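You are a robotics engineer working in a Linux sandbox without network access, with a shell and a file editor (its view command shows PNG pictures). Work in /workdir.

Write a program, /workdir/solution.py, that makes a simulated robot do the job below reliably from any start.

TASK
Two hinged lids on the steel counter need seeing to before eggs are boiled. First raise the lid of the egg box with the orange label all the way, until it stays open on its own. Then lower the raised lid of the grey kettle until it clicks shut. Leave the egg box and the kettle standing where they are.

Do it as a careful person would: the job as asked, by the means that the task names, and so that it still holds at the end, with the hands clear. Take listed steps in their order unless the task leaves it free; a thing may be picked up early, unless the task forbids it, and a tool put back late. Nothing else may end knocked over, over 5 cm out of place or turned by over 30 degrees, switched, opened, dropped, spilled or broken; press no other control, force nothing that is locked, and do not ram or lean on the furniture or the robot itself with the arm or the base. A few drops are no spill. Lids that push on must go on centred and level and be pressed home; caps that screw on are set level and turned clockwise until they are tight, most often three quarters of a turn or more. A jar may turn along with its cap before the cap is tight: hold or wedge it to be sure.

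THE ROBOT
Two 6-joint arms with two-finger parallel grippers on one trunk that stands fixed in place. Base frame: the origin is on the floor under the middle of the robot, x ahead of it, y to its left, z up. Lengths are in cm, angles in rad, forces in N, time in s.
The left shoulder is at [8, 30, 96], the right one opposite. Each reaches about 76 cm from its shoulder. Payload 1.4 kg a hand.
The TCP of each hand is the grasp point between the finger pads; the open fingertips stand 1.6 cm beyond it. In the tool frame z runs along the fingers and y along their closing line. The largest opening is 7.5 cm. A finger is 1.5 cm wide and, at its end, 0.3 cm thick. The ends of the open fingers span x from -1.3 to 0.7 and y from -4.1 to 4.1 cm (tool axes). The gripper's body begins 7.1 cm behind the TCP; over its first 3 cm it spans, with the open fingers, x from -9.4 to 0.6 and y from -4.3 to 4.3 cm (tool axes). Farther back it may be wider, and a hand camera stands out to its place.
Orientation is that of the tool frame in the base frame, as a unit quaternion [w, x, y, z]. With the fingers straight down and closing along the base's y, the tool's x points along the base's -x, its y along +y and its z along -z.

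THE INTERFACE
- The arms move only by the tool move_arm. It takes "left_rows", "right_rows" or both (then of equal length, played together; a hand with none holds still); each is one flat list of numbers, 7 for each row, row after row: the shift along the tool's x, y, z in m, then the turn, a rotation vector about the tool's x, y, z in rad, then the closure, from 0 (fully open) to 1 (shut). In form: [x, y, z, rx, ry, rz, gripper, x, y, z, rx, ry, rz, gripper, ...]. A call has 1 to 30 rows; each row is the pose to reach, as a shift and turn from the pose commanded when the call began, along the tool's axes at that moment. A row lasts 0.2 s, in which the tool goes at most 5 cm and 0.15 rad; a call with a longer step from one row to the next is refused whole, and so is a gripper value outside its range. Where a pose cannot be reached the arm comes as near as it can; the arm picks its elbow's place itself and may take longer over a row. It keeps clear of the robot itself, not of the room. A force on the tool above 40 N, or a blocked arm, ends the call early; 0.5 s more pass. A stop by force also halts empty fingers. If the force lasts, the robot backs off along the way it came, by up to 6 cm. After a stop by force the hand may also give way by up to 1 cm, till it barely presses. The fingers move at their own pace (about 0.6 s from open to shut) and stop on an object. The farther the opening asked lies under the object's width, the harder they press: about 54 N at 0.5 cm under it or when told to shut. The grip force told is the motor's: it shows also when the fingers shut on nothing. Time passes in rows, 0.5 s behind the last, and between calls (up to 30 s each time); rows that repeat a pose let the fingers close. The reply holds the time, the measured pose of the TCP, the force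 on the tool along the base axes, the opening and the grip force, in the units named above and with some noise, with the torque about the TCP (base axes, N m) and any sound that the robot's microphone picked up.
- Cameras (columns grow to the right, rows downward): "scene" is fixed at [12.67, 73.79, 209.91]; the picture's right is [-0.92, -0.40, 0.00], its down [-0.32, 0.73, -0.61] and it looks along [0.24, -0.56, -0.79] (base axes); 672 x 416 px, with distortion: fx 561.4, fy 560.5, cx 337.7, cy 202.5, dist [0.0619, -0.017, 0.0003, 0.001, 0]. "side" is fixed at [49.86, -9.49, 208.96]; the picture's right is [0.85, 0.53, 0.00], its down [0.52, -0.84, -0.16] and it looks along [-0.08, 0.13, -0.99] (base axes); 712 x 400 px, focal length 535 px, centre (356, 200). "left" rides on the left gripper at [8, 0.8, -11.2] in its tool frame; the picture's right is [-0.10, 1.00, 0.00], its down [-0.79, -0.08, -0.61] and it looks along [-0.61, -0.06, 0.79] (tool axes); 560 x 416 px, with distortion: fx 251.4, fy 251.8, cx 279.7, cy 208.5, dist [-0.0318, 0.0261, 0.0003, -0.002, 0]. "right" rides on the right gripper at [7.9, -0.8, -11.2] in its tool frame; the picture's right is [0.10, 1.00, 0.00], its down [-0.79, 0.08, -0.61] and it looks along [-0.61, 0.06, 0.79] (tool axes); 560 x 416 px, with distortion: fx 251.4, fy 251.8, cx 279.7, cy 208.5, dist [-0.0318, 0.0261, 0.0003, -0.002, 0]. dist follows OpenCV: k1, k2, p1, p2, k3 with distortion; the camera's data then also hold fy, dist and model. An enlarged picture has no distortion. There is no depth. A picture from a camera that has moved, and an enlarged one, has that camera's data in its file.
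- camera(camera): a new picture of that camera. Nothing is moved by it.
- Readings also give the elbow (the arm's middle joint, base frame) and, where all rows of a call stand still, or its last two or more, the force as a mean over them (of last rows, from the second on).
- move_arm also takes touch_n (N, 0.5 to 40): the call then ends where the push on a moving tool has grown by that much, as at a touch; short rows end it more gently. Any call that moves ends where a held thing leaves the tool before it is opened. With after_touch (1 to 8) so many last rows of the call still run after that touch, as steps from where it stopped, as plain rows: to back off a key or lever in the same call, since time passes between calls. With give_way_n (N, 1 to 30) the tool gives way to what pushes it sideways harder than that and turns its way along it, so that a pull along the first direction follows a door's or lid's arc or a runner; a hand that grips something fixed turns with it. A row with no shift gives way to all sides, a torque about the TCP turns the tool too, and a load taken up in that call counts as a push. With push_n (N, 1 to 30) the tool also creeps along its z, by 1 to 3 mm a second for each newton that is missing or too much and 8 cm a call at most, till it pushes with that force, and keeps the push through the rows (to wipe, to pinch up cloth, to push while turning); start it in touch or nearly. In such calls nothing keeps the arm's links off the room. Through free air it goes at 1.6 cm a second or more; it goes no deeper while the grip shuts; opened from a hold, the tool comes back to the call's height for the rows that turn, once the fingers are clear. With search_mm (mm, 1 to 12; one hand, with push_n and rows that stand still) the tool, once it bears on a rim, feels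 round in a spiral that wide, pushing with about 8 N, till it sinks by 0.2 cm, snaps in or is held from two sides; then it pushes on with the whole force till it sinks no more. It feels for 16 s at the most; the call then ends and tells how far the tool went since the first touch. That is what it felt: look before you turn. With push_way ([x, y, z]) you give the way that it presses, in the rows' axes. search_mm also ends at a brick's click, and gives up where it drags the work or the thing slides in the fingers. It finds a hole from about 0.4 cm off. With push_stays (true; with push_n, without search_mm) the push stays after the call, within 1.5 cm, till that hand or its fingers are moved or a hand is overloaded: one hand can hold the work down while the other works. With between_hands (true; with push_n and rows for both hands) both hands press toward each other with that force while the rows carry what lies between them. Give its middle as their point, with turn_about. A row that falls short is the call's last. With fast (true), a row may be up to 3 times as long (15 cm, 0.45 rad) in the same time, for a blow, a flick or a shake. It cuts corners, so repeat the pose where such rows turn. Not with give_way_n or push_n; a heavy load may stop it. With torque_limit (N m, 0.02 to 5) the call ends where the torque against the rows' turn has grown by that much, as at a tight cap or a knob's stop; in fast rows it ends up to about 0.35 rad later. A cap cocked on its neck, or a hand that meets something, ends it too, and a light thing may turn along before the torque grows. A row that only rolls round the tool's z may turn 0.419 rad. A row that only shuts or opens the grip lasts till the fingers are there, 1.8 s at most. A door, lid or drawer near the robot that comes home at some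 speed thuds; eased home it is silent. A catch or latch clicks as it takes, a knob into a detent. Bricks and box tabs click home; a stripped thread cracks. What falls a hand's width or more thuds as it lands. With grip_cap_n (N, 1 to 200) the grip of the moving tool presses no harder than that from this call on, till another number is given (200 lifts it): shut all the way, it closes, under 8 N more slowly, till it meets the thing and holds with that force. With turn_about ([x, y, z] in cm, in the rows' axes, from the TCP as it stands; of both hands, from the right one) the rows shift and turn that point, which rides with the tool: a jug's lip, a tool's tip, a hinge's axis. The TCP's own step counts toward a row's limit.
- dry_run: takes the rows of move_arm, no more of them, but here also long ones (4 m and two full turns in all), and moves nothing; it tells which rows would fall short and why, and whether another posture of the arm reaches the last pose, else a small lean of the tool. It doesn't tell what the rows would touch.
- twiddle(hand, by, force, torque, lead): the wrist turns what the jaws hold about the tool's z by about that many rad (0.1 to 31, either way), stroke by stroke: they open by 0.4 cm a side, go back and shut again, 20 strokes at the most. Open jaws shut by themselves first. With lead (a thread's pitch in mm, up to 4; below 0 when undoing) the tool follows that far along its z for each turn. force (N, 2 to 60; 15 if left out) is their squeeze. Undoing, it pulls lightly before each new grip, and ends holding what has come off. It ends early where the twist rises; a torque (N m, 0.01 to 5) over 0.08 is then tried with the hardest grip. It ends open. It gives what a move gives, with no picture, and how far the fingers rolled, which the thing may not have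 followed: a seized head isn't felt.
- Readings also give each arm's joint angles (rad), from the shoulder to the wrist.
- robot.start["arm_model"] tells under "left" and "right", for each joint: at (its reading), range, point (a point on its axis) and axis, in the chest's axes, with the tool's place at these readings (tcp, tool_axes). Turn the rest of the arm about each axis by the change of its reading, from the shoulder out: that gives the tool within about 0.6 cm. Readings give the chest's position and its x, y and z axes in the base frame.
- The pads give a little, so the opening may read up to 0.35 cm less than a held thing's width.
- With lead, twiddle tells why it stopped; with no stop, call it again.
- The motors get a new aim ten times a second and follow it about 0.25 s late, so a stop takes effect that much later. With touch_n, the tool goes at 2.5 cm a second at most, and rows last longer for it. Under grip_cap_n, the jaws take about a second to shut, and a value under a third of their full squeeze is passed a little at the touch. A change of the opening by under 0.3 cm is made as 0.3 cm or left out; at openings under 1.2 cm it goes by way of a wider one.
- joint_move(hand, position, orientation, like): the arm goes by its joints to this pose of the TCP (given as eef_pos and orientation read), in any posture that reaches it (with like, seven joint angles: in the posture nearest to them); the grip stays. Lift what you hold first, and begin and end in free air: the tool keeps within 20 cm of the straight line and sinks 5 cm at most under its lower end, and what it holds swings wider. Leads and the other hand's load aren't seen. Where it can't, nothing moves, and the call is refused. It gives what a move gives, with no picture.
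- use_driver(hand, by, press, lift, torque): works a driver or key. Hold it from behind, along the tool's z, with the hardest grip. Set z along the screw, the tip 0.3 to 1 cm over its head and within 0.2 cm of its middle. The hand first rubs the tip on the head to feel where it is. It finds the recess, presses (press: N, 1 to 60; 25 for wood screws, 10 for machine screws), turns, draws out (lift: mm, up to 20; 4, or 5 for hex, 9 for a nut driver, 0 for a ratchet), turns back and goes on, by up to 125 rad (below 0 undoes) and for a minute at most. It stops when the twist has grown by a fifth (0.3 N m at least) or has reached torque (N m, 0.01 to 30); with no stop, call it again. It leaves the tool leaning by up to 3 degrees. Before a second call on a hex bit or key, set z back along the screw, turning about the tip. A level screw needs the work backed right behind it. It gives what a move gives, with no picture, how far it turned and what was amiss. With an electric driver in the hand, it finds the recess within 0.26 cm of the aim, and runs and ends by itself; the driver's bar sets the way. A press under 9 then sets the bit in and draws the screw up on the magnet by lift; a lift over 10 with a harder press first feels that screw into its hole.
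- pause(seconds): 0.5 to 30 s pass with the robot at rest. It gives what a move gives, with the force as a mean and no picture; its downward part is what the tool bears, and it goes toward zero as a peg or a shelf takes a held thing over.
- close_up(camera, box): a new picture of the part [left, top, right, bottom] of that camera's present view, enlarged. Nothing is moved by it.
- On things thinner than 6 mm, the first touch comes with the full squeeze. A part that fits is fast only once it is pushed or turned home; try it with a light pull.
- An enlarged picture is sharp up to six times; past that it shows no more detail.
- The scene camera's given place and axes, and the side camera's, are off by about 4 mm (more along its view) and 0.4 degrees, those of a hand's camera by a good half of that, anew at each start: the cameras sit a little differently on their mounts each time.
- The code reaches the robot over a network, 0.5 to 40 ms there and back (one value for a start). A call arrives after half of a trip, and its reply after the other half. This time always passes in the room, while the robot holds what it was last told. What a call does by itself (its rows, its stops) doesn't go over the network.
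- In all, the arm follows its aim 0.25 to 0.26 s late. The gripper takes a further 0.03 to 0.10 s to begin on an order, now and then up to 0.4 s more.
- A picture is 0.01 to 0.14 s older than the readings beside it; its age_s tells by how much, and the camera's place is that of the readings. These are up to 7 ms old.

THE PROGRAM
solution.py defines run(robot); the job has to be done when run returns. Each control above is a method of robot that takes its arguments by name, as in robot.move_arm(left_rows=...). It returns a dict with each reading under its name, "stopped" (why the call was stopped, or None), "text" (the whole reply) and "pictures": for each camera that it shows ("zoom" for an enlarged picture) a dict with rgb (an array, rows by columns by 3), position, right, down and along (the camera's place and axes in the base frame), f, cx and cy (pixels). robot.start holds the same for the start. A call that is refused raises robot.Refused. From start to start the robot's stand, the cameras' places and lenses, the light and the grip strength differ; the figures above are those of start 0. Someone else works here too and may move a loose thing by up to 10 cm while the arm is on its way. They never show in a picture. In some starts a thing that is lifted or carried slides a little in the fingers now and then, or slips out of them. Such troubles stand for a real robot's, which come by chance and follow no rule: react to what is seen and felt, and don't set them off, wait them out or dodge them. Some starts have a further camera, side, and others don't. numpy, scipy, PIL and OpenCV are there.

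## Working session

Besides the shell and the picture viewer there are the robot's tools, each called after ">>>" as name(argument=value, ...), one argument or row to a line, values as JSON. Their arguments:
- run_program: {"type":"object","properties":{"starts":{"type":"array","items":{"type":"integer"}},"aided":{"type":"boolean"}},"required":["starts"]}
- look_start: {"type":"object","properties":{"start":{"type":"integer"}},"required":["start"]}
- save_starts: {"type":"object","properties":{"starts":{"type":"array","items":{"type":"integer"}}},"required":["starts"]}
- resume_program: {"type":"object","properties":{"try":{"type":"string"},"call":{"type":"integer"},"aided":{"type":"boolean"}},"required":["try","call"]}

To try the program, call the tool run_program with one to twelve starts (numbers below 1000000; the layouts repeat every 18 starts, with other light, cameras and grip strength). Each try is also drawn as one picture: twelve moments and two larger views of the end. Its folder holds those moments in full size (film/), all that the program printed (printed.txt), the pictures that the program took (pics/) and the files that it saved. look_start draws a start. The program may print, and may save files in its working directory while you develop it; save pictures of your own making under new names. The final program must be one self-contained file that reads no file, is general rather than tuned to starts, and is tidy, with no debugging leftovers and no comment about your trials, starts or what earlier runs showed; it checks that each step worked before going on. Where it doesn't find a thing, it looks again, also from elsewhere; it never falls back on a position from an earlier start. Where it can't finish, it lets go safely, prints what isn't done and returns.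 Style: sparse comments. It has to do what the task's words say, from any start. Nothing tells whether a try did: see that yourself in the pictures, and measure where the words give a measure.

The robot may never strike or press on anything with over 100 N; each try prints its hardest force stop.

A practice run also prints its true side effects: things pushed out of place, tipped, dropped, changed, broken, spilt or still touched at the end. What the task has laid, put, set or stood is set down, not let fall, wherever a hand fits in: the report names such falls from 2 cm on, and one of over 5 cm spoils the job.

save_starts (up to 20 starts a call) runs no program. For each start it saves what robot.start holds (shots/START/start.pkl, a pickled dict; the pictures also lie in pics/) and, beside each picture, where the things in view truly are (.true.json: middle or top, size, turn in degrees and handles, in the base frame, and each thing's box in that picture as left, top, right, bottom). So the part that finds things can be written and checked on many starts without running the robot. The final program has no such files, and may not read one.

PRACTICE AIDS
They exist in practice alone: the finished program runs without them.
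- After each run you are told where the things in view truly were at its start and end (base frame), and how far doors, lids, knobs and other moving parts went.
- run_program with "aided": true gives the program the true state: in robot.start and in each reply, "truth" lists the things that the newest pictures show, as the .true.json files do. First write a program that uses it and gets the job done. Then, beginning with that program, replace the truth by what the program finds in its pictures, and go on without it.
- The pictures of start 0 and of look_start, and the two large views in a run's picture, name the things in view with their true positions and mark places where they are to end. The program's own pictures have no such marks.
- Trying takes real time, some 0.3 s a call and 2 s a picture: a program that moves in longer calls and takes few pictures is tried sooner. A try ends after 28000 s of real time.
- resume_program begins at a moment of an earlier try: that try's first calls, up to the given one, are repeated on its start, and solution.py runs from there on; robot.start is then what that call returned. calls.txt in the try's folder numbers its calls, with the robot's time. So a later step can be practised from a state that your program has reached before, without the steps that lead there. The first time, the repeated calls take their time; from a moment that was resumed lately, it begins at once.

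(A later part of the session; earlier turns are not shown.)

>>> run_program(
  starts=[2001,2002,2003,2004,2005,2006,2007,2008,2009,2010,2011,2012],
)

```text
start 2001: the program ran to its end; ended at 119 s after 74 calls; force stops 0; side effects: none; picture: runs/024_start2001/film.png
truly, at the start (base frame, cm): egg box lid middle [53.0, -7.0, 96.9], turned to -0.0 degrees (shut 0.0, open 150.0); kettle lid middle [55.1, 16.7, 116.6], turned to 81.8 degrees (shut 0.0, open 82.0); kettle switch middle [45.3, 16.5, 93.2], turned to 0.0 degrees (shut 0.0, open 14.0); kettle middle [55.0, 18.9, 100.8], turned -90.0 degrees; top sink unit drawer middle [57.5, 8.0, 78.7], slid to 0.0 (shut 0.0, open 47.5); mixer bowl middle [59.0, 60.2, 101.2], turned -90.0 degrees; stand mixer beater middle [59.0, 62.0, 102.7], turned to 0.0 degrees (shut 0.0, open 180.0); egg box middle [53.0, -7.0, 92.7], turned -180.0 degrees
truly, at the end (base frame, cm): egg box lid middle [52.9, -18.1, 95.1], turned to 150.0 degrees (shut 0.0, open 150.0); kettle lid middle [55.2, 21.5, 110.9], turned to -0.0 degrees (shut 0.0, open 82.0); kettle switch middle [45.7, 16.0, 93.2], turned to 0.0 degrees (shut 0.0, open 14.0); egg middle [47.9, -9.4, 94.1], turned 120.0 degrees; kettle middle [55.2, 18.7, 100.8], turned -88.0 degrees; egg middle [48.0, -4.4, 94.1], turned 60.0 degrees; egg middle [53.0, -9.5, 94.1], turned 0.0 degrees; egg box middle [53.0, -7.0, 92.7], turned 179.0 degrees; egg middle [53.1, -4.5, 94.1], turned -60.0 degrees; egg middle [58.1, -9.6, 94.1], turned -120.0 degrees; egg middle [58.1, -4.6, 94.1], turned -180.0 degrees
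truly, parts that move: egg box lid turns from 0 (shut) to 150 (open) degrees: -0 at the start, -0 to 150 on the way, 150 at the end; kettle lid turns from 0 (shut) to 82 (open) degrees: 81.8 at the start, -0 to 81.8 on the way, -0 at the end; kettle switch turns from 0 (shut) to 14 (open) degrees: 0 at the start, 0 to 0 on the way, 0 at the end; top sink unit drawer slides from 0 (shut) to 475 (open) mm: 0 at the start, 0 to 0 on the way, 0 at the end; stand mixer beater turns from 0 (shut) to 180 (open) degrees: 0 at the start, 0 to 0 on the way, 0 at the end; second sink unit drawer slides from 0 (shut) to 475 (open) mm: 0 at the start, 0 to 0 on the way, 0 at the end; stand mixer head turns from 0 (shut) to 50 (open) degrees: -0 at the start, -0 to -0 on the way, -0 at the end; stand mixer speed dial turns from 0 (shut) to 120 (open) degrees: 0 at the start, 0 to 0 on the way, 0 at the end
Done: the egg box is open and the kettle is shut.

start 2002: the program ran to its end; ended at 120 s after 73 calls; force stops 0; side effects: none; picture: runs/024_start2002/film.png
truly, at the start (base frame, cm): egg box lid middle [58.0, -17.0, 96.9], turned to -0.0 degrees (shut 0.0, open 150.0); kettle lid middle [60.1, 6.7, 116.6], turned to 81.8 degrees (shut 0.0, open 82.0); egg middle [52.9, -14.5, 94.1], turned 60.0 degrees; egg box middle [58.0, -17.0, 92.7], turned -180.0 degrees; kettle switch middle [50.3, 6.5, 93.2], turned to 0.0 degrees (shut 0.0, open 14.0); kettle middle [60.0, 8.9, 100.8], turned -90.0 degrees; mixer bowl middle [64.0, 50.2, 101.2], turned -90.0 degrees; stand mixer beater middle [64.0, 52.0, 102.7], turned to 0.0 degrees (shut 0.0, open 180.0); top sink unit drawer middle [62.5, -2.0, 78.7], slid to 0.0 (shut 0.0, open 47.5); sponge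 middle [75.0, -35.0, 92.6]
truly, at the end (base frame, cm): egg box lid middle [57.9, -28.1, 95.1], turned to 150.0 degrees (shut 0.0, open 150.0); kettle lid middle [60.4, 11.7, 110.9], turned to -0.0 degrees (shut 0.0, open 82.0); egg middle [52.9, -19.4, 94.1], turned 120.0 degrees; egg middle [53.0, -14.4, 94.1], turned 60.0 degrees; egg middle [58.0, -19.5, 94.1], turned 0.0 degrees; kettle switch middle [50.6, 6.6, 93.2], turned to 0.0 degrees (shut 0.0, open 14.0); egg box middle [58.0, -17.0, 92.7], turned 180.0 degrees; egg middle [58.1, -14.5, 94.1], turned -60.0 degrees; egg middle [63.1, -19.5, 94.1], turned -120.0 degrees; kettle middle [60.3, 8.9, 100.8], turned -91.0 degrees; egg middle [63.1, -14.6, 94.1], turned -180.0 degrees; mixer bowl middle [64.0, 50.2, 101.2], turned -90.0 degrees; stand mixer beater middle [64.0, 52.0, 102.7], turned to 0.0 degrees (shut 0.0, open 180.0)
truly, parts that move: egg box lid turns from 0 (shut) to 150 (open) degrees: -0 at the start, -0 to 150 on the way, 150 at the end; kettle lid turns from 0 (shut) to 82 (open) degrees: 81.8 at the start, -0 to 81.9 on the way, -0 at the end; kettle switch turns from 0 (shut) to 14 (open) degrees: 0 at the start, 0 to 0 on the way, 0 at the end; stand mixer beater turns from 0 (shut) to 180 (open) degrees: 0 at the start, 0 to 0 on the way, 0 at the end; top sink unit drawer slides from 0 (shut) to 475 (open) mm: 0 at the start, 0 to 0 on the way, 0 at the end; second sink unit drawer slides from 0 (shut) to 475 (open) mm: 0 at the start, 0 to 0 on the way, 0 at the end; stand mixer speed dial turns from 0 (shut) to 120 (open) degrees: 0 at the start, 0 to 0 on the way, 0 at the end
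Done: the egg box is open and the kettle is shut.

start 2003: the program ran to its end; ended at 116 s after 70 calls; force stops 0; side effects: none; picture: runs/024_start2003/film.png
truly, at the start (base frame, cm): egg box lid middle [53.0, -17.0, 96.9], turned to -0.0 degrees (shut 0.0, open 150.0); kettle lid middle [55.1, 6.7, 116.6], turned to 81.8 degrees (shut 0.0, open 82.0); kettle switch middle [45.3, 6.5, 93.2], turned to 0.0 degrees (shut 0.0, open 14.0); kettle middle [55.0, 8.9, 100.8], turned -90.0 degrees; mixer bowl middle [59.0, 50.2, 101.2], turned -90.0 degrees; stand mixer beater middle [59.0, 52.0, 102.7], turned to 0.0 degrees (shut 0.0, open 180.0); egg box middle [53.0, -17.0, 92.7], turned -180.0 degrees
truly, at the end (base frame, cm): egg box lid middle [53.1, -28.2, 95.1], turned to 150.0 degrees (shut 0.0, open 150.0); kettle lid middle [55.2, 11.6, 110.9], turned to -0.0 degrees (shut 0.0, open 82.0); egg middle [47.9, -19.6, 94.1], turned 121.0 degrees; egg middle [47.9, -14.6, 94.1], turned 61.0 degrees; egg middle [53.0, -19.6, 94.1], turned 1.0 degrees; egg box middle [53.0, -17.1, 92.7], turned -179.0 degrees; kettle switch middle [45.4, 6.5, 93.2], turned to 0.0 degrees (shut 0.0, open 14.0); egg middle [53.0, -14.6, 94.1], turned -59.0 degrees; egg middle [58.1, -19.5, 94.1], turned -119.0 degrees; kettle middle [55.1, 8.8, 100.8], turned -91.0 degrees; egg middle [58.0, -14.6, 94.1], turned -178.0 degrees; mixer bowl middle [59.0, 50.2, 101.2], turned -90.0 degrees; stand mixer beater middle [59.0, 52.0, 102.7], turned to 0.0 degrees (shut 0.0, open 180.0)
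truly, parts that move: egg box lid turns from 0 (shut) to 150 (open) degrees: -0 at the start, -0 to 150 on the way, 150 at the end; kettle lid turns from 0 (shut) to 82 (open) degrees: 81.8 at the start, -0 to 81.8 on the way, -0 at the end; kettle switch turns from 0 (shut) to 14 (open) degrees: 0 at the start, 0 to 0 on the way, 0 at the end; stand mixer beater turns from 0 (shut) to 180 (open) degrees: 0 at the start, 0 to 0 on the way, 0 at the end; top sink unit drawer slides from 0 (shut) to 475 (open) mm: 0 at the start, 0 to 0 on the way, 0 at the end; second sink unit drawer slides from 0 (shut) to 475 (open) mm: 0 at the start, 0 to 0 on the way, 0 at the end; stand mixer speed dial turns from 0 (shut) to 120 (open) degrees: 0 at the start, 0 to 0 on the way, 0 at the end
Done: the egg box is open and the kettle is shut.

start 2004: the program ran to its end; ended at 119 s after 74 calls; force stops 0; side effects: none; picture: runs/024_start2004/film.png
truly, at the start (base frame, cm): egg box lid middle [53.0, -7.0, 96.9], turned to -0.0 degrees (shut 0.0, open 150.0); kettle lid middle [55.1, 16.7, 116.6], turned to 81.8 degrees (shut 0.0, open 82.0); kettle switch middle [45.3, 16.5, 93.2], turned to 0.0 degrees (shut 0.0, open 14.0); kettle middle [55.0, 18.9, 100.8], turned -90.0 degrees; top sink unit drawer middle [57.5, 8.0, 78.7], slid to 0.0 (shut 0.0, open 47.5); mixer bowl middle [59.0, 60.2, 101.2], turned -90.0 degrees; stand mixer beater middle [59.0, 62.0, 102.7], turned to 0.0 degrees (shut 0.0, open 180.0); egg box middle [53.0, -7.0, 92.7], turned -180.0 degrees
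truly, at the end (base frame, cm): egg box lid middle [53.3, -18.4, 95.1], turned to 150.0 degrees (shut 0.0, open 150.0); kettle lid middle [55.1, 21.6, 110.9], turned to -0.0 degrees (shut 0.0, open 82.0); kettle switch middle [45.4, 16.3, 93.2], turned to 0.0 degrees (shut 0.0, open 14.0); egg middle [47.9, -9.9, 94.1], turned 122.0 degrees; kettle middle [55.1, 18.8, 100.8], turned -89.0 degrees; egg middle [47.8, -4.9, 94.1], turned 62.0 degrees; egg middle [53.0, -9.7, 94.1], turned 3.0 degrees; egg box middle [52.9, -7.2, 92.7], turned -178.0 degrees; egg middle [52.9, -4.8, 94.1], turned -58.0 degrees; egg middle [58.1, -9.6, 94.1], turned -118.0 degrees; egg middle [57.9, -4.6, 94.1], turned -177.0 degrees
truly, parts that move: egg box lid turns from 0 (shut) to 150 (open) degrees: -0 at the start, -0 to 150 on the way, 150 at the end; kettle lid turns from 0 (shut) to 82 (open) degrees: 81.8 at the start, -0 to 81.8 on the way, -0 at the end; kettle switch turns from 0 (shut) to 14 (open) degrees: 0 at the start, 0 to 0 on the way, 0 at the end; top sink unit drawer slides from 0 (shut) to 475 (open) mm: 0 at the start, 0 to 0 on the way, 0 at the end; stand mixer beater turns from 0 (shut) to 180 (open) degrees: 0 at the start, 0 to 0 on the way, 0 at the end; second sink unit drawer slides from 0 (shut) to 475 (open) mm: 0 at the start, 0 to 0 on the way, 0 at the end; stand mixer head turns from 0 (shut) to 50 (open) degrees: -0 at the start, -0 to -0 on the way, -0 at the end; stand mixer speed dial turns from 0 (shut) to 120 (open) degrees: 0 at the start, 0 to 0 on the way, 0 at the end
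Done: the egg box is open and the kettle is shut.

start 2005: the program ran to its end; ended at 117 s after 72 calls; force stops 0; side effects: none; picture: runs/024_start2005/film.png
truly, at the start (base frame, cm): egg box lid middle [58.0, -17.0, 96.9], turned to -0.0 degrees (shut 0.0, open 150.0); kettle lid middle [60.1, 6.7, 116.6], turned to 81.8 degrees (shut 0.0, open 82.0); egg middle [52.9, -14.5, 94.1], turned 60.0 degrees; egg box middle [58.0, -17.0, 92.7], turned -180.0 degrees; kettle switch middle [50.3, 6.5, 93.2], turned to 0.0 degrees (shut 0.0, open 14.0); kettle middle [60.0, 8.9, 100.8], turned -90.0 degrees; mixer bowl middle [64.0, 50.2, 101.2], turned -90.0 degrees; stand mixer beater middle [64.0, 52.0, 102.7], turned to 0.0 degrees (shut 0.0, open 180.0); top sink unit drawer middle [62.5, -2.0, 78.7], slid to 0.0 (shut 0.0, open 47.5)
truly, at the end (base frame, cm): egg box lid middle [58.1, -28.3, 95.1], turned to 150.0 degrees (shut 0.0, open 150.0); kettle lid middle [60.1, 11.6, 110.9], turned to -0.0 degrees (shut 0.0, open 82.0); egg middle [52.9, -19.7, 94.1], turned 121.0 degrees; egg middle [52.9, -14.7, 94.1], turned 61.0 degrees; kettle switch middle [50.4, 6.4, 93.2], turned to 0.0 degrees (shut 0.0, open 14.0); egg middle [58.0, -19.6, 94.1], turned 1.0 degrees; egg box middle [58.0, -17.1, 92.7], turned -179.0 degrees; egg middle [58.0, -14.6, 94.1], turned -59.0 degrees; egg middle [63.1, -19.6, 94.1], turned -119.0 degrees; kettle middle [60.0, 8.8, 100.8], turned -90.0 degrees; egg middle [63.0, -14.6, 94.1], turned -178.0 degrees; mixer bowl middle [64.0, 50.2, 101.2], turned -90.0 degrees; stand mixer beater middle [64.0, 52.0, 102.7], turned to 0.0 degrees (shut 0.0, open 180.0)
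truly, parts that move: egg box lid turns from 0 (shut) to 150 (open) degrees: -0 at the start, -0 to 150 on the way, 150 at the end; kettle lid turns from 0 (shut) to 82 (open) degrees: 81.8 at the start, -0 to 82 on the way, -0 at the end; kettle switch turns from 0 (shut) to 14 (open) degrees: 0 at the start, 0 to 0 on the way, 0 at the end; stand mixer beater turns from 0 (shut) to 180 (open) degrees: 0 at the start, 0 to 0 on the way, 0 at the end; top sink unit drawer slides from 0 (shut) to 475 (open) mm: 0 at the start, 0 to 0 on the way, 0 at the end; second sink unit drawer slides from 0 (shut) to 475 (open) mm: 0 at the start, 0 to 0 on the way, 0 at the end; stand mixer head turns from 0 (shut) to 50 (open) degrees: -0 at the start, -0 to -0 on the way, -0 at the end; stand mixer speed dial turns from 0 (shut) to 120 (open) degrees: 0 at the start, 0 to 0 on the way, 0 at the end
Done: the egg box is open and the kettle is shut.

start 2006: the program ran to its end; ended at 122 s after 74 calls; force stops 0; side effects: none; picture: runs/024_start2006/film.png
truly, at the start (base frame, cm): egg box lid middle [53.0, -17.0, 96.9], turned to -0.0 degrees (shut 0.0, open 150.0); kettle lid middle [55.1, 6.7, 116.6], turned to 81.8 degrees (shut 0.0, open 82.0); kettle switch middle [45.3, 6.5, 93.2], turned to 0.0 degrees (shut 0.0, open 14.0); kettle middle [55.0, 8.9, 100.8], turned -90.0 degrees; mixer bowl middle [59.0, 50.2, 101.2], turned -90.0 degrees; stand mixer beater middle [59.0, 52.0, 102.7], turned to 0.0 degrees (shut 0.0, open 180.0); egg box middle [53.0, -17.0, 92.7], turned -180.0 degrees
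truly, at the end (base frame, cm): egg box lid middle [53.0, -28.1, 95.1], turned to 150.0 degrees (shut 0.0, open 150.0); kettle lid middle [55.0, 11.6, 110.9], turned to -0.0 degrees (shut 0.0, open 82.0); egg middle [47.9, -19.5, 94.1], turned 120.0 degrees; egg middle [47.9, -14.5, 94.1], turned 60.0 degrees; egg middle [53.0, -19.5, 94.1], turned 1.0 degrees; egg box middle [53.0, -17.0, 92.7], turned 180.0 degrees; kettle switch middle [45.3, 6.5, 93.2], turned to 0.0 degrees (shut 0.0, open 14.0); egg middle [53.0, -14.5, 94.1], turned -60.0 degrees; egg middle [58.1, -19.5, 94.1], turned -120.0 degrees; kettle middle [55.0, 8.8, 100.8], turned -90.0 degrees; egg middle [58.1, -14.5, 94.1], turned -179.0 degrees; mixer bowl middle [59.0, 50.2, 101.2], turned -90.0 degrees; stand mixer beater middle [59.0, 52.0, 102.7], turned to 0.0 degrees (shut 0.0, open 180.0)
truly, parts that move: egg box lid turns from 0 (shut) to 150 (open) degrees: -0 at the start, -0 to 150 on the way, 150 at the end; kettle lid turns from 0 (shut) to 82 (open) degrees: 81.8 at the start, -0 to 81.8 on the way, -0 at the end; kettle switch turns from 0 (shut) to 14 (open) degrees: 0 at the start, 0 to 0 on the way, 0 at the end; stand mixer beater turns from 0 (shut) to 180 (open) degrees: 0 at the start, 0 to 0 on the way, 0 at the end; top sink unit drawer slides from 0 (shut) to 475 (open) mm: 0 at the start, 0 to 0 on the way, 0 at the end; second sink unit drawer slides from 0 (shut) to 475 (open) mm: 0 at the start, 0 to 0 on the way, 0 at the end; stand mixer speed dial turns from 0 (shut) to 120 (open) degrees: 0 at the start, 0 to 0 on the way, 0 at the end; stand mixer head turns from 0 (shut) to 50 (open) degrees: -0 at the start, -0 to -0 on the way, -0 at the end
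Done: the egg box is open and the kettle is shut.

start 2007: the program ran to its end; ended at 120 s after 76 calls; force stops 0; side effects: none; picture: runs/024_start2007/film.png
truly, at the start (base frame, cm): egg box lid middle [53.0, -7.0, 96.9], turned to -0.0 degrees (shut 0.0, open 150.0); kettle lid middle [55.1, 16.7, 116.6], turned to 81.8 degrees (shut 0.0, open 82.0); kettle switch middle [45.3, 16.5, 93.2], turned to 0.0 degrees (shut 0.0, open 14.0); kettle middle [55.0, 18.9, 100.8], turned -90.0 degrees; mixer bowl middle [59.0, 60.2, 101.2], turned -90.0 degrees; top sink unit drawer middle [57.5, 8.0, 78.7], slid to 0.0 (shut 0.0, open 47.5); stand mixer beater middle [59.0, 62.0, 102.7], turned to 0.0 degrees (shut 0.0, open 180.0); egg box middle [53.0, -7.0, 92.7], turned -180.0 degrees
truly, at the end (base frame, cm): egg box lid middle [53.2, -18.3, 95.1], turned to 150.0 degrees (shut 0.0, open 150.0); kettle lid middle [55.2, 21.6, 110.9], turned to -0.0 degrees (shut 0.0, open 82.0); kettle switch middle [45.5, 16.2, 93.2], turned to 0.0 degrees (shut 0.0, open 14.0); egg middle [47.9, -9.7, 94.1], turned 121.0 degrees; kettle middle [55.2, 18.8, 100.8], turned -89.0 degrees; egg middle [47.8, -4.7, 94.1], turned 61.0 degrees; egg middle [53.0, -9.6, 94.1], turned 2.0 degrees; egg box middle [53.0, -7.1, 92.7], turned -179.0 degrees; egg middle [52.9, -4.6, 94.1], turned -59.0 degrees; egg middle [58.1, -9.6, 94.1], turned -119.0 degrees; egg middle [58.0, -4.6, 94.1], turned -178.0 degrees
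truly, parts that move: egg box lid turns from 0 (shut) to 150 (open) degrees: -0 at the start, -0 to 150 on the way, 150 at the end; kettle lid turns from 0 (shut) to 82 (open) degrees: 81.8 at the start, -0 to 81.8 on the way, -0 at the end; kettle switch turns from 0 (shut) to 14 (open) degrees: 0 at the start, 0 to 0 on the way, 0 at the end; top sink unit drawer slides from 0 (shut) to 475 (open) mm: 0 at the start, 0 to 0 on the way, 0 at the end; stand mixer beater turns from 0 (shut) to 180 (open) degrees: 0 at the start, 0 to 0 on the way, 0 at the end; second sink unit drawer slides from 0 (shut) to 475 (open) mm: 0 at the start, 0 to 0 on the way, 0 at the end; stand mixer speed dial turns from 0 (shut) to 120 (open) degrees: 0 at the start, 0 to 0 on the way, 0 at the end; stand mixer head turns from 0 (shut) to 50 (open) degrees: -0 at the start, -0 to -0 on the way, -0 at the end
Done: the egg box is open and the kettle is shut.

start 2008: the program ran to its end; ended at 117 s after 71 calls; force stops 0; side effects: none; picture: runs/024_start2008/film.png
truly, at the start (base frame, cm): egg box lid middle [58.0, -17.0, 96.9], turned to -0.0 degrees (shut 0.0, open 150.0); kettle lid middle [60.1, 6.7, 116.6], turned to 81.8 degrees (shut 0.0, open 82.0); egg box middle [58.0, -17.0, 92.7], turned -180.0 degrees; kettle switch middle [50.3, 6.5, 93.2], turned to 0.0 degrees (shut 0.0, open 14.0); kettle middle [60.0, 8.9, 100.8], turned -90.0 degrees; mixer bowl middle [64.0, 50.2, 101.2], turned -90.0 degrees; stand mixer beater middle [64.0, 52.0, 102.7], turned to 0.0 degrees (shut 0.0, open 180.0); top sink unit drawer middle [62.5, -2.0, 78.7], slid to 0.0 (shut 0.0, open 47.5); sponge middle [75.0, -35.0, 92.6]
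truly, at the end (base frame, cm): egg box lid middle [58.0, -28.2, 95.1], turned to 150.0 degrees (shut 0.0, open 150.0); kettle lid middle [60.4, 11.6, 110.9], turned to -0.0 degrees (shut 0.0, open 82.0); egg middle [52.9, -19.5, 94.1], turned 120.0 degrees; egg middle [52.9, -14.5, 94.1], turned 60.0 degrees; egg middle [58.0, -19.5, 94.1], turned 1.0 degrees; kettle switch middle [50.7, 6.4, 93.2], turned to 0.0 degrees (shut 0.0, open 14.0); egg box middle [58.0, -17.1, 92.7], turned 180.0 degrees; egg middle [58.1, -14.6, 94.1], turned -60.0 degrees; egg middle [63.1, -19.6, 94.1], turned -120.0 degrees; kettle middle [60.3, 8.8, 100.8], turned -90.0 degrees; egg middle [63.1, -14.6, 94.1], turned -179.0 degrees; mixer bowl middle [64.0, 50.2, 101.2], turned -90.0 degrees; stand mixer beater middle [64.0, 52.0, 102.7], turned to 0.0 degrees (shut 0.0, open 180.0)
truly, parts that move: egg box lid turns from 0 (shut) to 150 (open) degrees: -0 at the start, -0 to 150 on the way, 150 at the end; kettle lid turns from 0 (shut) to 82 (open) degrees: 81.8 at the start, -0 to 81.9 on the way, -0 at the end; kettle switch turns from 0 (shut) to 14 (open) degrees: 0 at the start, 0 to 0 on the way, 0 at the end; stand mixer beater turns from 0 (shut) to 180 (open) degrees: 0 at the start, 0 to 0 on the way, 0 at the end; top sink unit drawer slides from 0 (shut) to 475 (open) mm: 0 at the start, 0 to 0 on the way, 0 at the end; second sink unit drawer slides from 0 (shut) to 475 (open) mm: 0 at the start, 0 to 0 on the way, 0 at the end; stand mixer speed dial turns from 0 (shut) to 120 (open) degrees: 0 at the start, 0 to 0 on the way, 0 at the end
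Done: the egg box is open and the kettle is shut.

start 2009: the program ran to its end; ended at 119 s after 74 calls; force stops 0; side effects: none; picture: runs/024_start2009/film.png
truly, at the start (base frame, cm): egg box lid middle [53.0, -17.0, 96.9], turned to -0.0 degrees (shut 0.0, open 150.0); kettle lid middle [55.1, 6.7, 116.6], turned to 81.8 degrees (shut 0.0, open 82.0); kettle switch middle [45.3, 6.5, 93.2], turned to 0.0 degrees (shut 0.0, open 14.0); kettle middle [55.0, 8.9, 100.8], turned -90.0 degrees; mixer bowl middle [59.0, 50.2, 101.2], turned -90.0 degrees; stand mixer beater middle [59.0, 52.0, 102.7], turned to 0.0 degrees (shut 0.0, open 180.0); egg box middle [53.0, -17.0, 92.7], turned -180.0 degrees; stand mixer head middle [67.1, 52.0, 118.2], turned to -0.0 degrees (shut 0.0, open 50.0)
truly, at the end (base frame, cm): egg box lid middle [53.0, -28.2, 95.1], turned to 150.0 degrees (shut 0.0, open 150.0); kettle lid middle [55.2, 11.7, 110.9], turned to -0.0 degrees (shut 0.0, open 82.0); egg middle [47.9, -19.5, 94.1], turned 120.0 degrees; egg middle [47.9, -14.5, 94.1], turned 61.0 degrees; egg middle [53.0, -19.5, 94.1], turned 1.0 degrees; kettle switch middle [45.4, 6.6, 93.2], turned to 0.0 degrees (shut 0.0, open 14.0); egg box middle [53.0, -17.0, 92.7], turned -180.0 degrees; egg middle [53.0, -14.5, 94.1], turned -60.0 degrees; egg middle [58.1, -19.5, 94.1], turned -119.0 degrees; kettle middle [55.1, 8.9, 100.8], turned -91.0 degrees; egg middle [58.0, -14.5, 94.1], turned -179.0 degrees; mixer bowl middle [59.0, 50.2, 101.2], turned -90.0 degrees; stand mixer beater middle [59.0, 52.0, 102.7], turned to 0.0 degrees (shut 0.0, open 180.0)
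truly, parts that move: egg box lid turns from 0 (shut) to 150 (open) degrees: -0 at the start, -0 to 150 on the way, 150 at the end; kettle lid turns from 0 (shut) to 82 (open) degrees: 81.8 at the start, -0 to 81.9 on the way, -0 at the end; kettle switch turns from 0 (shut) to 14 (open) degrees: 0 at the start, 0 to 0 on the way, 0 at the end; stand mixer beater turns from 0 (shut) to 180 (open) degrees: 0 at the start, 0 to 0 on the way, 0 at the end; stand mixer head turns from 0 (shut) to 50 (open) degrees: -0 at the start, -0 to -0 on the way, -0 at the end; top sink unit drawer slides from 0 (shut) to 475 (open) mm: 0 at the start, 0 to 0 on the way, 0 at the end; second sink unit drawer slides from 0 (shut) to 475 (open) mm: 0 at the start, 0 to 0 on the way, 0 at the end; stand mixer speed dial turns from 0 (shut) to 120 (open) degrees: 0 at the start, 0 to 0 on the way, 0 at the end
Done: the egg box is open and the kettle is shut.

start 2010: the program ran to its end; ended at 123 s after 77 calls; force stops 0; side effects: none; picture: runs/024_start2010/film.png
truly, at the start (base frame, cm): egg box lid middle [58.0, -17.0, 96.9], turned to -0.0 degrees (shut 0.0, open 150.0); kettle lid middle [60.1, 6.7, 116.6], turned to 81.8 degrees (shut 0.0, open 82.0); egg box middle [58.0, -17.0, 92.7], turned -180.0 degrees; kettle switch middle [50.3, 6.5, 93.2], turned to 0.0 degrees (shut 0.0, open 14.0); kettle middle [60.0, 8.9, 100.8], turned -90.0 degrees; mixer bowl middle [64.0, 50.2, 101.2], turned -90.0 degrees; stand mixer beater middle [64.0, 52.0, 102.7], turned to 0.0 degrees (shut 0.0, open 180.0); top sink unit drawer middle [62.5, -2.0, 78.7], slid to 0.0 (shut 0.0, open 47.5); sponge middle [75.0, -35.0, 92.6]
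truly, at the end (base frame, cm): egg box lid middle [58.1, -28.2, 95.1], turned to 150.0 degrees (shut 0.0, open 150.0); kettle lid middle [60.1, 11.7, 110.9], turned to -0.0 degrees (shut 0.0, open 82.0); egg middle [52.9, -19.7, 94.1], turned 121.0 degrees; egg middle [52.9, -14.6, 94.1], turned 61.0 degrees; egg middle [58.0, -19.6, 94.1], turned 1.0 degrees; kettle switch middle [50.4, 6.5, 93.2], turned to 0.0 degrees (shut 0.0, open 14.0); egg box middle [58.0, -17.1, 92.7], turned -180.0 degrees; egg middle [58.0, -14.6, 94.1], turned -59.0 degrees; egg middle [63.1, -19.6, 94.1], turned -119.0 degrees; kettle middle [60.0, 8.9, 100.8], turned -90.0 degrees; egg middle [63.0, -14.6, 94.1], turned -179.0 degrees; mixer bowl middle [64.0, 50.2, 101.2], turned -90.0 degrees; stand mixer beater middle [64.0, 52.0, 102.7], turned to 0.0 degrees (shut 0.0, open 180.0)
truly, parts that move: egg box lid turns from 0 (shut) to 150 (open) degrees: -0 at the start, -0 to 150 on the way, 150 at the end; kettle lid turns from 0 (shut) to 82 (open) degrees: 81.8 at the start, -0 to 82 on the way, -0 at the end; kettle switch turns from 0 (shut) to 14 (open) degrees: 0 at the start, 0 to 0 on the way, 0 at the end; stand mixer beater turns from 0 (shut) to 180 (open) degrees: 0 at the start, 0 to 0 on the way, 0 at the end; top sink unit drawer slides from 0 (shut) to 475 (open) mm: 0 at the start, 0 to 0 on the way, 0 at the end; second sink unit drawer slides from 0 (shut) to 475 (open) mm: 0 at the start, 0 to 0 on the way, 0 at the end; stand mixer speed dial turns from 0 (shut) to 120 (open) degrees: 0 at the start, 0 to 0 on the way, 0 at the end
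Done: the egg box is open and the kettle is shut.

start 2011: the program ran to its end; ended at 123 s after 78 calls; force stops 0; side effects: none; picture: runs/024_start2011/film.png
truly, at the start (base frame, cm): egg box lid middle [53.0, -17.0, 96.9], turned to -0.0 degrees (shut 0.0, open 150.0); kettle lid middle [55.1, 6.7, 116.6], turned to 81.8 degrees (shut 0.0, open 82.0); kettle switch middle [45.3, 6.5, 93.2], turned to 0.0 degrees (shut 0.0, open 14.0); kettle middle [55.0, 8.9, 100.8], turned -90.0 degrees; mixer bowl middle [59.0, 50.2, 101.2], turned -90.0 degrees; stand mixer beater middle [59.0, 52.0, 102.7], turned to 0.0 degrees (shut 0.0, open 180.0); egg box middle [53.0, -17.0, 92.7], turned -180.0 degrees; stand mixer head middle [67.1, 52.0, 118.2], turned to -0.0 degrees (shut 0.0, open 50.0)
truly, at the end (base frame, cm): egg box lid middle [53.1, -28.2, 95.1], turned to 150.0 degrees (shut 0.0, open 150.0); kettle lid middle [55.1, 11.7, 110.9], turned to -0.0 degrees (shut 0.0, open 82.0); egg middle [47.9, -19.7, 94.1], turned 121.0 degrees; egg middle [47.9, -14.6, 94.1], turned 61.0 degrees; egg middle [53.0, -19.6, 94.1], turned 1.0 degrees; egg box middle [53.0, -17.1, 92.7], turned -180.0 degrees; kettle switch middle [45.3, 6.4, 93.2], turned to 0.0 degrees (shut 0.0, open 14.0); egg middle [53.0, -14.6, 94.1], turned -59.0 degrees; egg middle [58.1, -19.6, 94.1], turned -119.0 degrees; kettle middle [55.0, 8.9, 100.8], turned -90.0 degrees; egg middle [58.0, -14.6, 94.1], turned -179.0 degrees; mixer bowl middle [59.0, 50.2, 101.2], turned -90.0 degrees; stand mixer beater middle [59.0, 52.0, 102.7], turned to 0.0 degrees (shut 0.0, open 180.0)
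truly, parts that move: egg box lid turns from 0 (shut) to 150 (open) degrees: -0 at the start, -0 to 150 on the way, 150 at the end; kettle lid turns from 0 (shut) to 82 (open) degrees: 81.8 at the start, -0 to 81.8 on the way, -0 at the end; kettle switch turns from 0 (shut) to 14 (open) degrees: 0 at the start, 0 to 0 on the way, 0 at the end; stand mixer beater turns from 0 (shut) to 180 (open) degrees: 0 at the start, 0 to 0 on the way, 0 at the end; stand mixer head turns from 0 (shut) to 50 (open) degrees: -0 at the start, -0 to -0 on the way, -0 at the end; top sink unit drawer slides from 0 (shut) to 475 (open) mm: 0 at the start, 0 to 0 on the way, 0 at the end; second sink unit drawer slides from 0 (shut) to 475 (open) mm: 0 at the start, 0 to 0 on the way, 0 at the end; stand mixer speed dial turns from 0 (shut) to 120 (open) degrees: 0 at the start, 0 to 0 on the way, 0 at the end
Done: the egg box is open and the kettle is shut.

start 2012: the program ran to its end; ended at 118 s after 73 calls; force stops 0; side effects: none; picture: runs/024_start2012/film.png
truly, at the start (base frame, cm): egg box lid middle [53.0, -17.0, 96.9], turned to -0.0 degrees (shut 0.0, open 150.0); kettle lid middle [55.1, 6.7, 116.6], turned to 81.8 degrees (shut 0.0, open 82.0); kettle switch middle [45.3, 6.5, 93.2], turned to 0.0 degrees (shut 0.0, open 14.0); kettle middle [55.0, 8.9, 100.8], turned -90.0 degrees; mixer bowl middle [59.0, 50.2, 101.2], turned -90.0 degrees; stand mixer beater middle [59.0, 52.0, 102.7], turned to 0.0 degrees (shut 0.0, open 180.0); egg box middle [53.0, -17.0, 92.7], turned -180.0 degrees
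truly, at the end (base frame, cm): egg box lid middle [53.0, -28.1, 95.1], turned to 150.0 degrees (shut 0.0, open 150.0); kettle lid middle [55.1, 11.6, 110.9], turned to -0.0 degrees (shut 0.0, open 82.0); egg middle [47.9, -19.5, 94.1], turned 120.0 degrees; egg middle [48.0, -14.5, 94.1], turned 60.0 degrees; egg middle [53.0, -19.5, 94.1], turned 0.0 degrees; egg box middle [53.0, -17.0, 92.7], turned 180.0 degrees; kettle switch middle [45.4, 6.4, 93.2], turned to 0.0 degrees (shut 0.0, open 14.0); egg middle [53.1, -14.5, 94.1], turned -60.0 degrees; egg middle [58.1, -19.5, 94.1], turned -120.0 degrees; kettle middle [55.0, 8.8, 100.8], turned -90.0 degrees; egg middle [58.1, -14.6, 94.1], turned -179.0 degrees; mixer bowl middle [59.0, 50.2, 101.2], turned -90.0 degrees; stand mixer beater middle [59.0, 52.0, 102.7], turned to 0.0 degrees (shut 0.0, open 180.0)
truly, parts that move: egg box lid turns from 0 (shut) to 150 (open) degrees: -0 at the start, -0 to 150 on the way, 150 at the end; kettle lid turns from 0 (shut) to 82 (open) degrees: 81.8 at the start, -0 to 81.8 on the way, -0 at the end; kettle switch turns from 0 (shut) to 14 (open) degrees: 0 at the start, 0 to 0 on the way, 0 at the end; stand mixer beater turns from 0 (shut) to 180 (open) degrees: 0 at the start, 0 to 0 on the way, 0 at the end; top sink unit drawer slides from 0 (shut) to 475 (open) mm: 0 at the start, 0 to 0 on the way, 0 at the end; second sink unit drawer slides from 0 (shut) to 475 (open) mm: 0 at the start, 0 to 0 on the way, 0 at the end; stand mixer head turns from 0 (shut) to 50 (open) degrees: -0 at the start, -0 to -0 on the way, -0 at the end; stand mixer speed dial turns from 0 (shut) to 120 (open) degrees: 0 at the start, 0 to 0 on the way, 0 at the end
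Done: the egg box is open and the kettle is shut.
```

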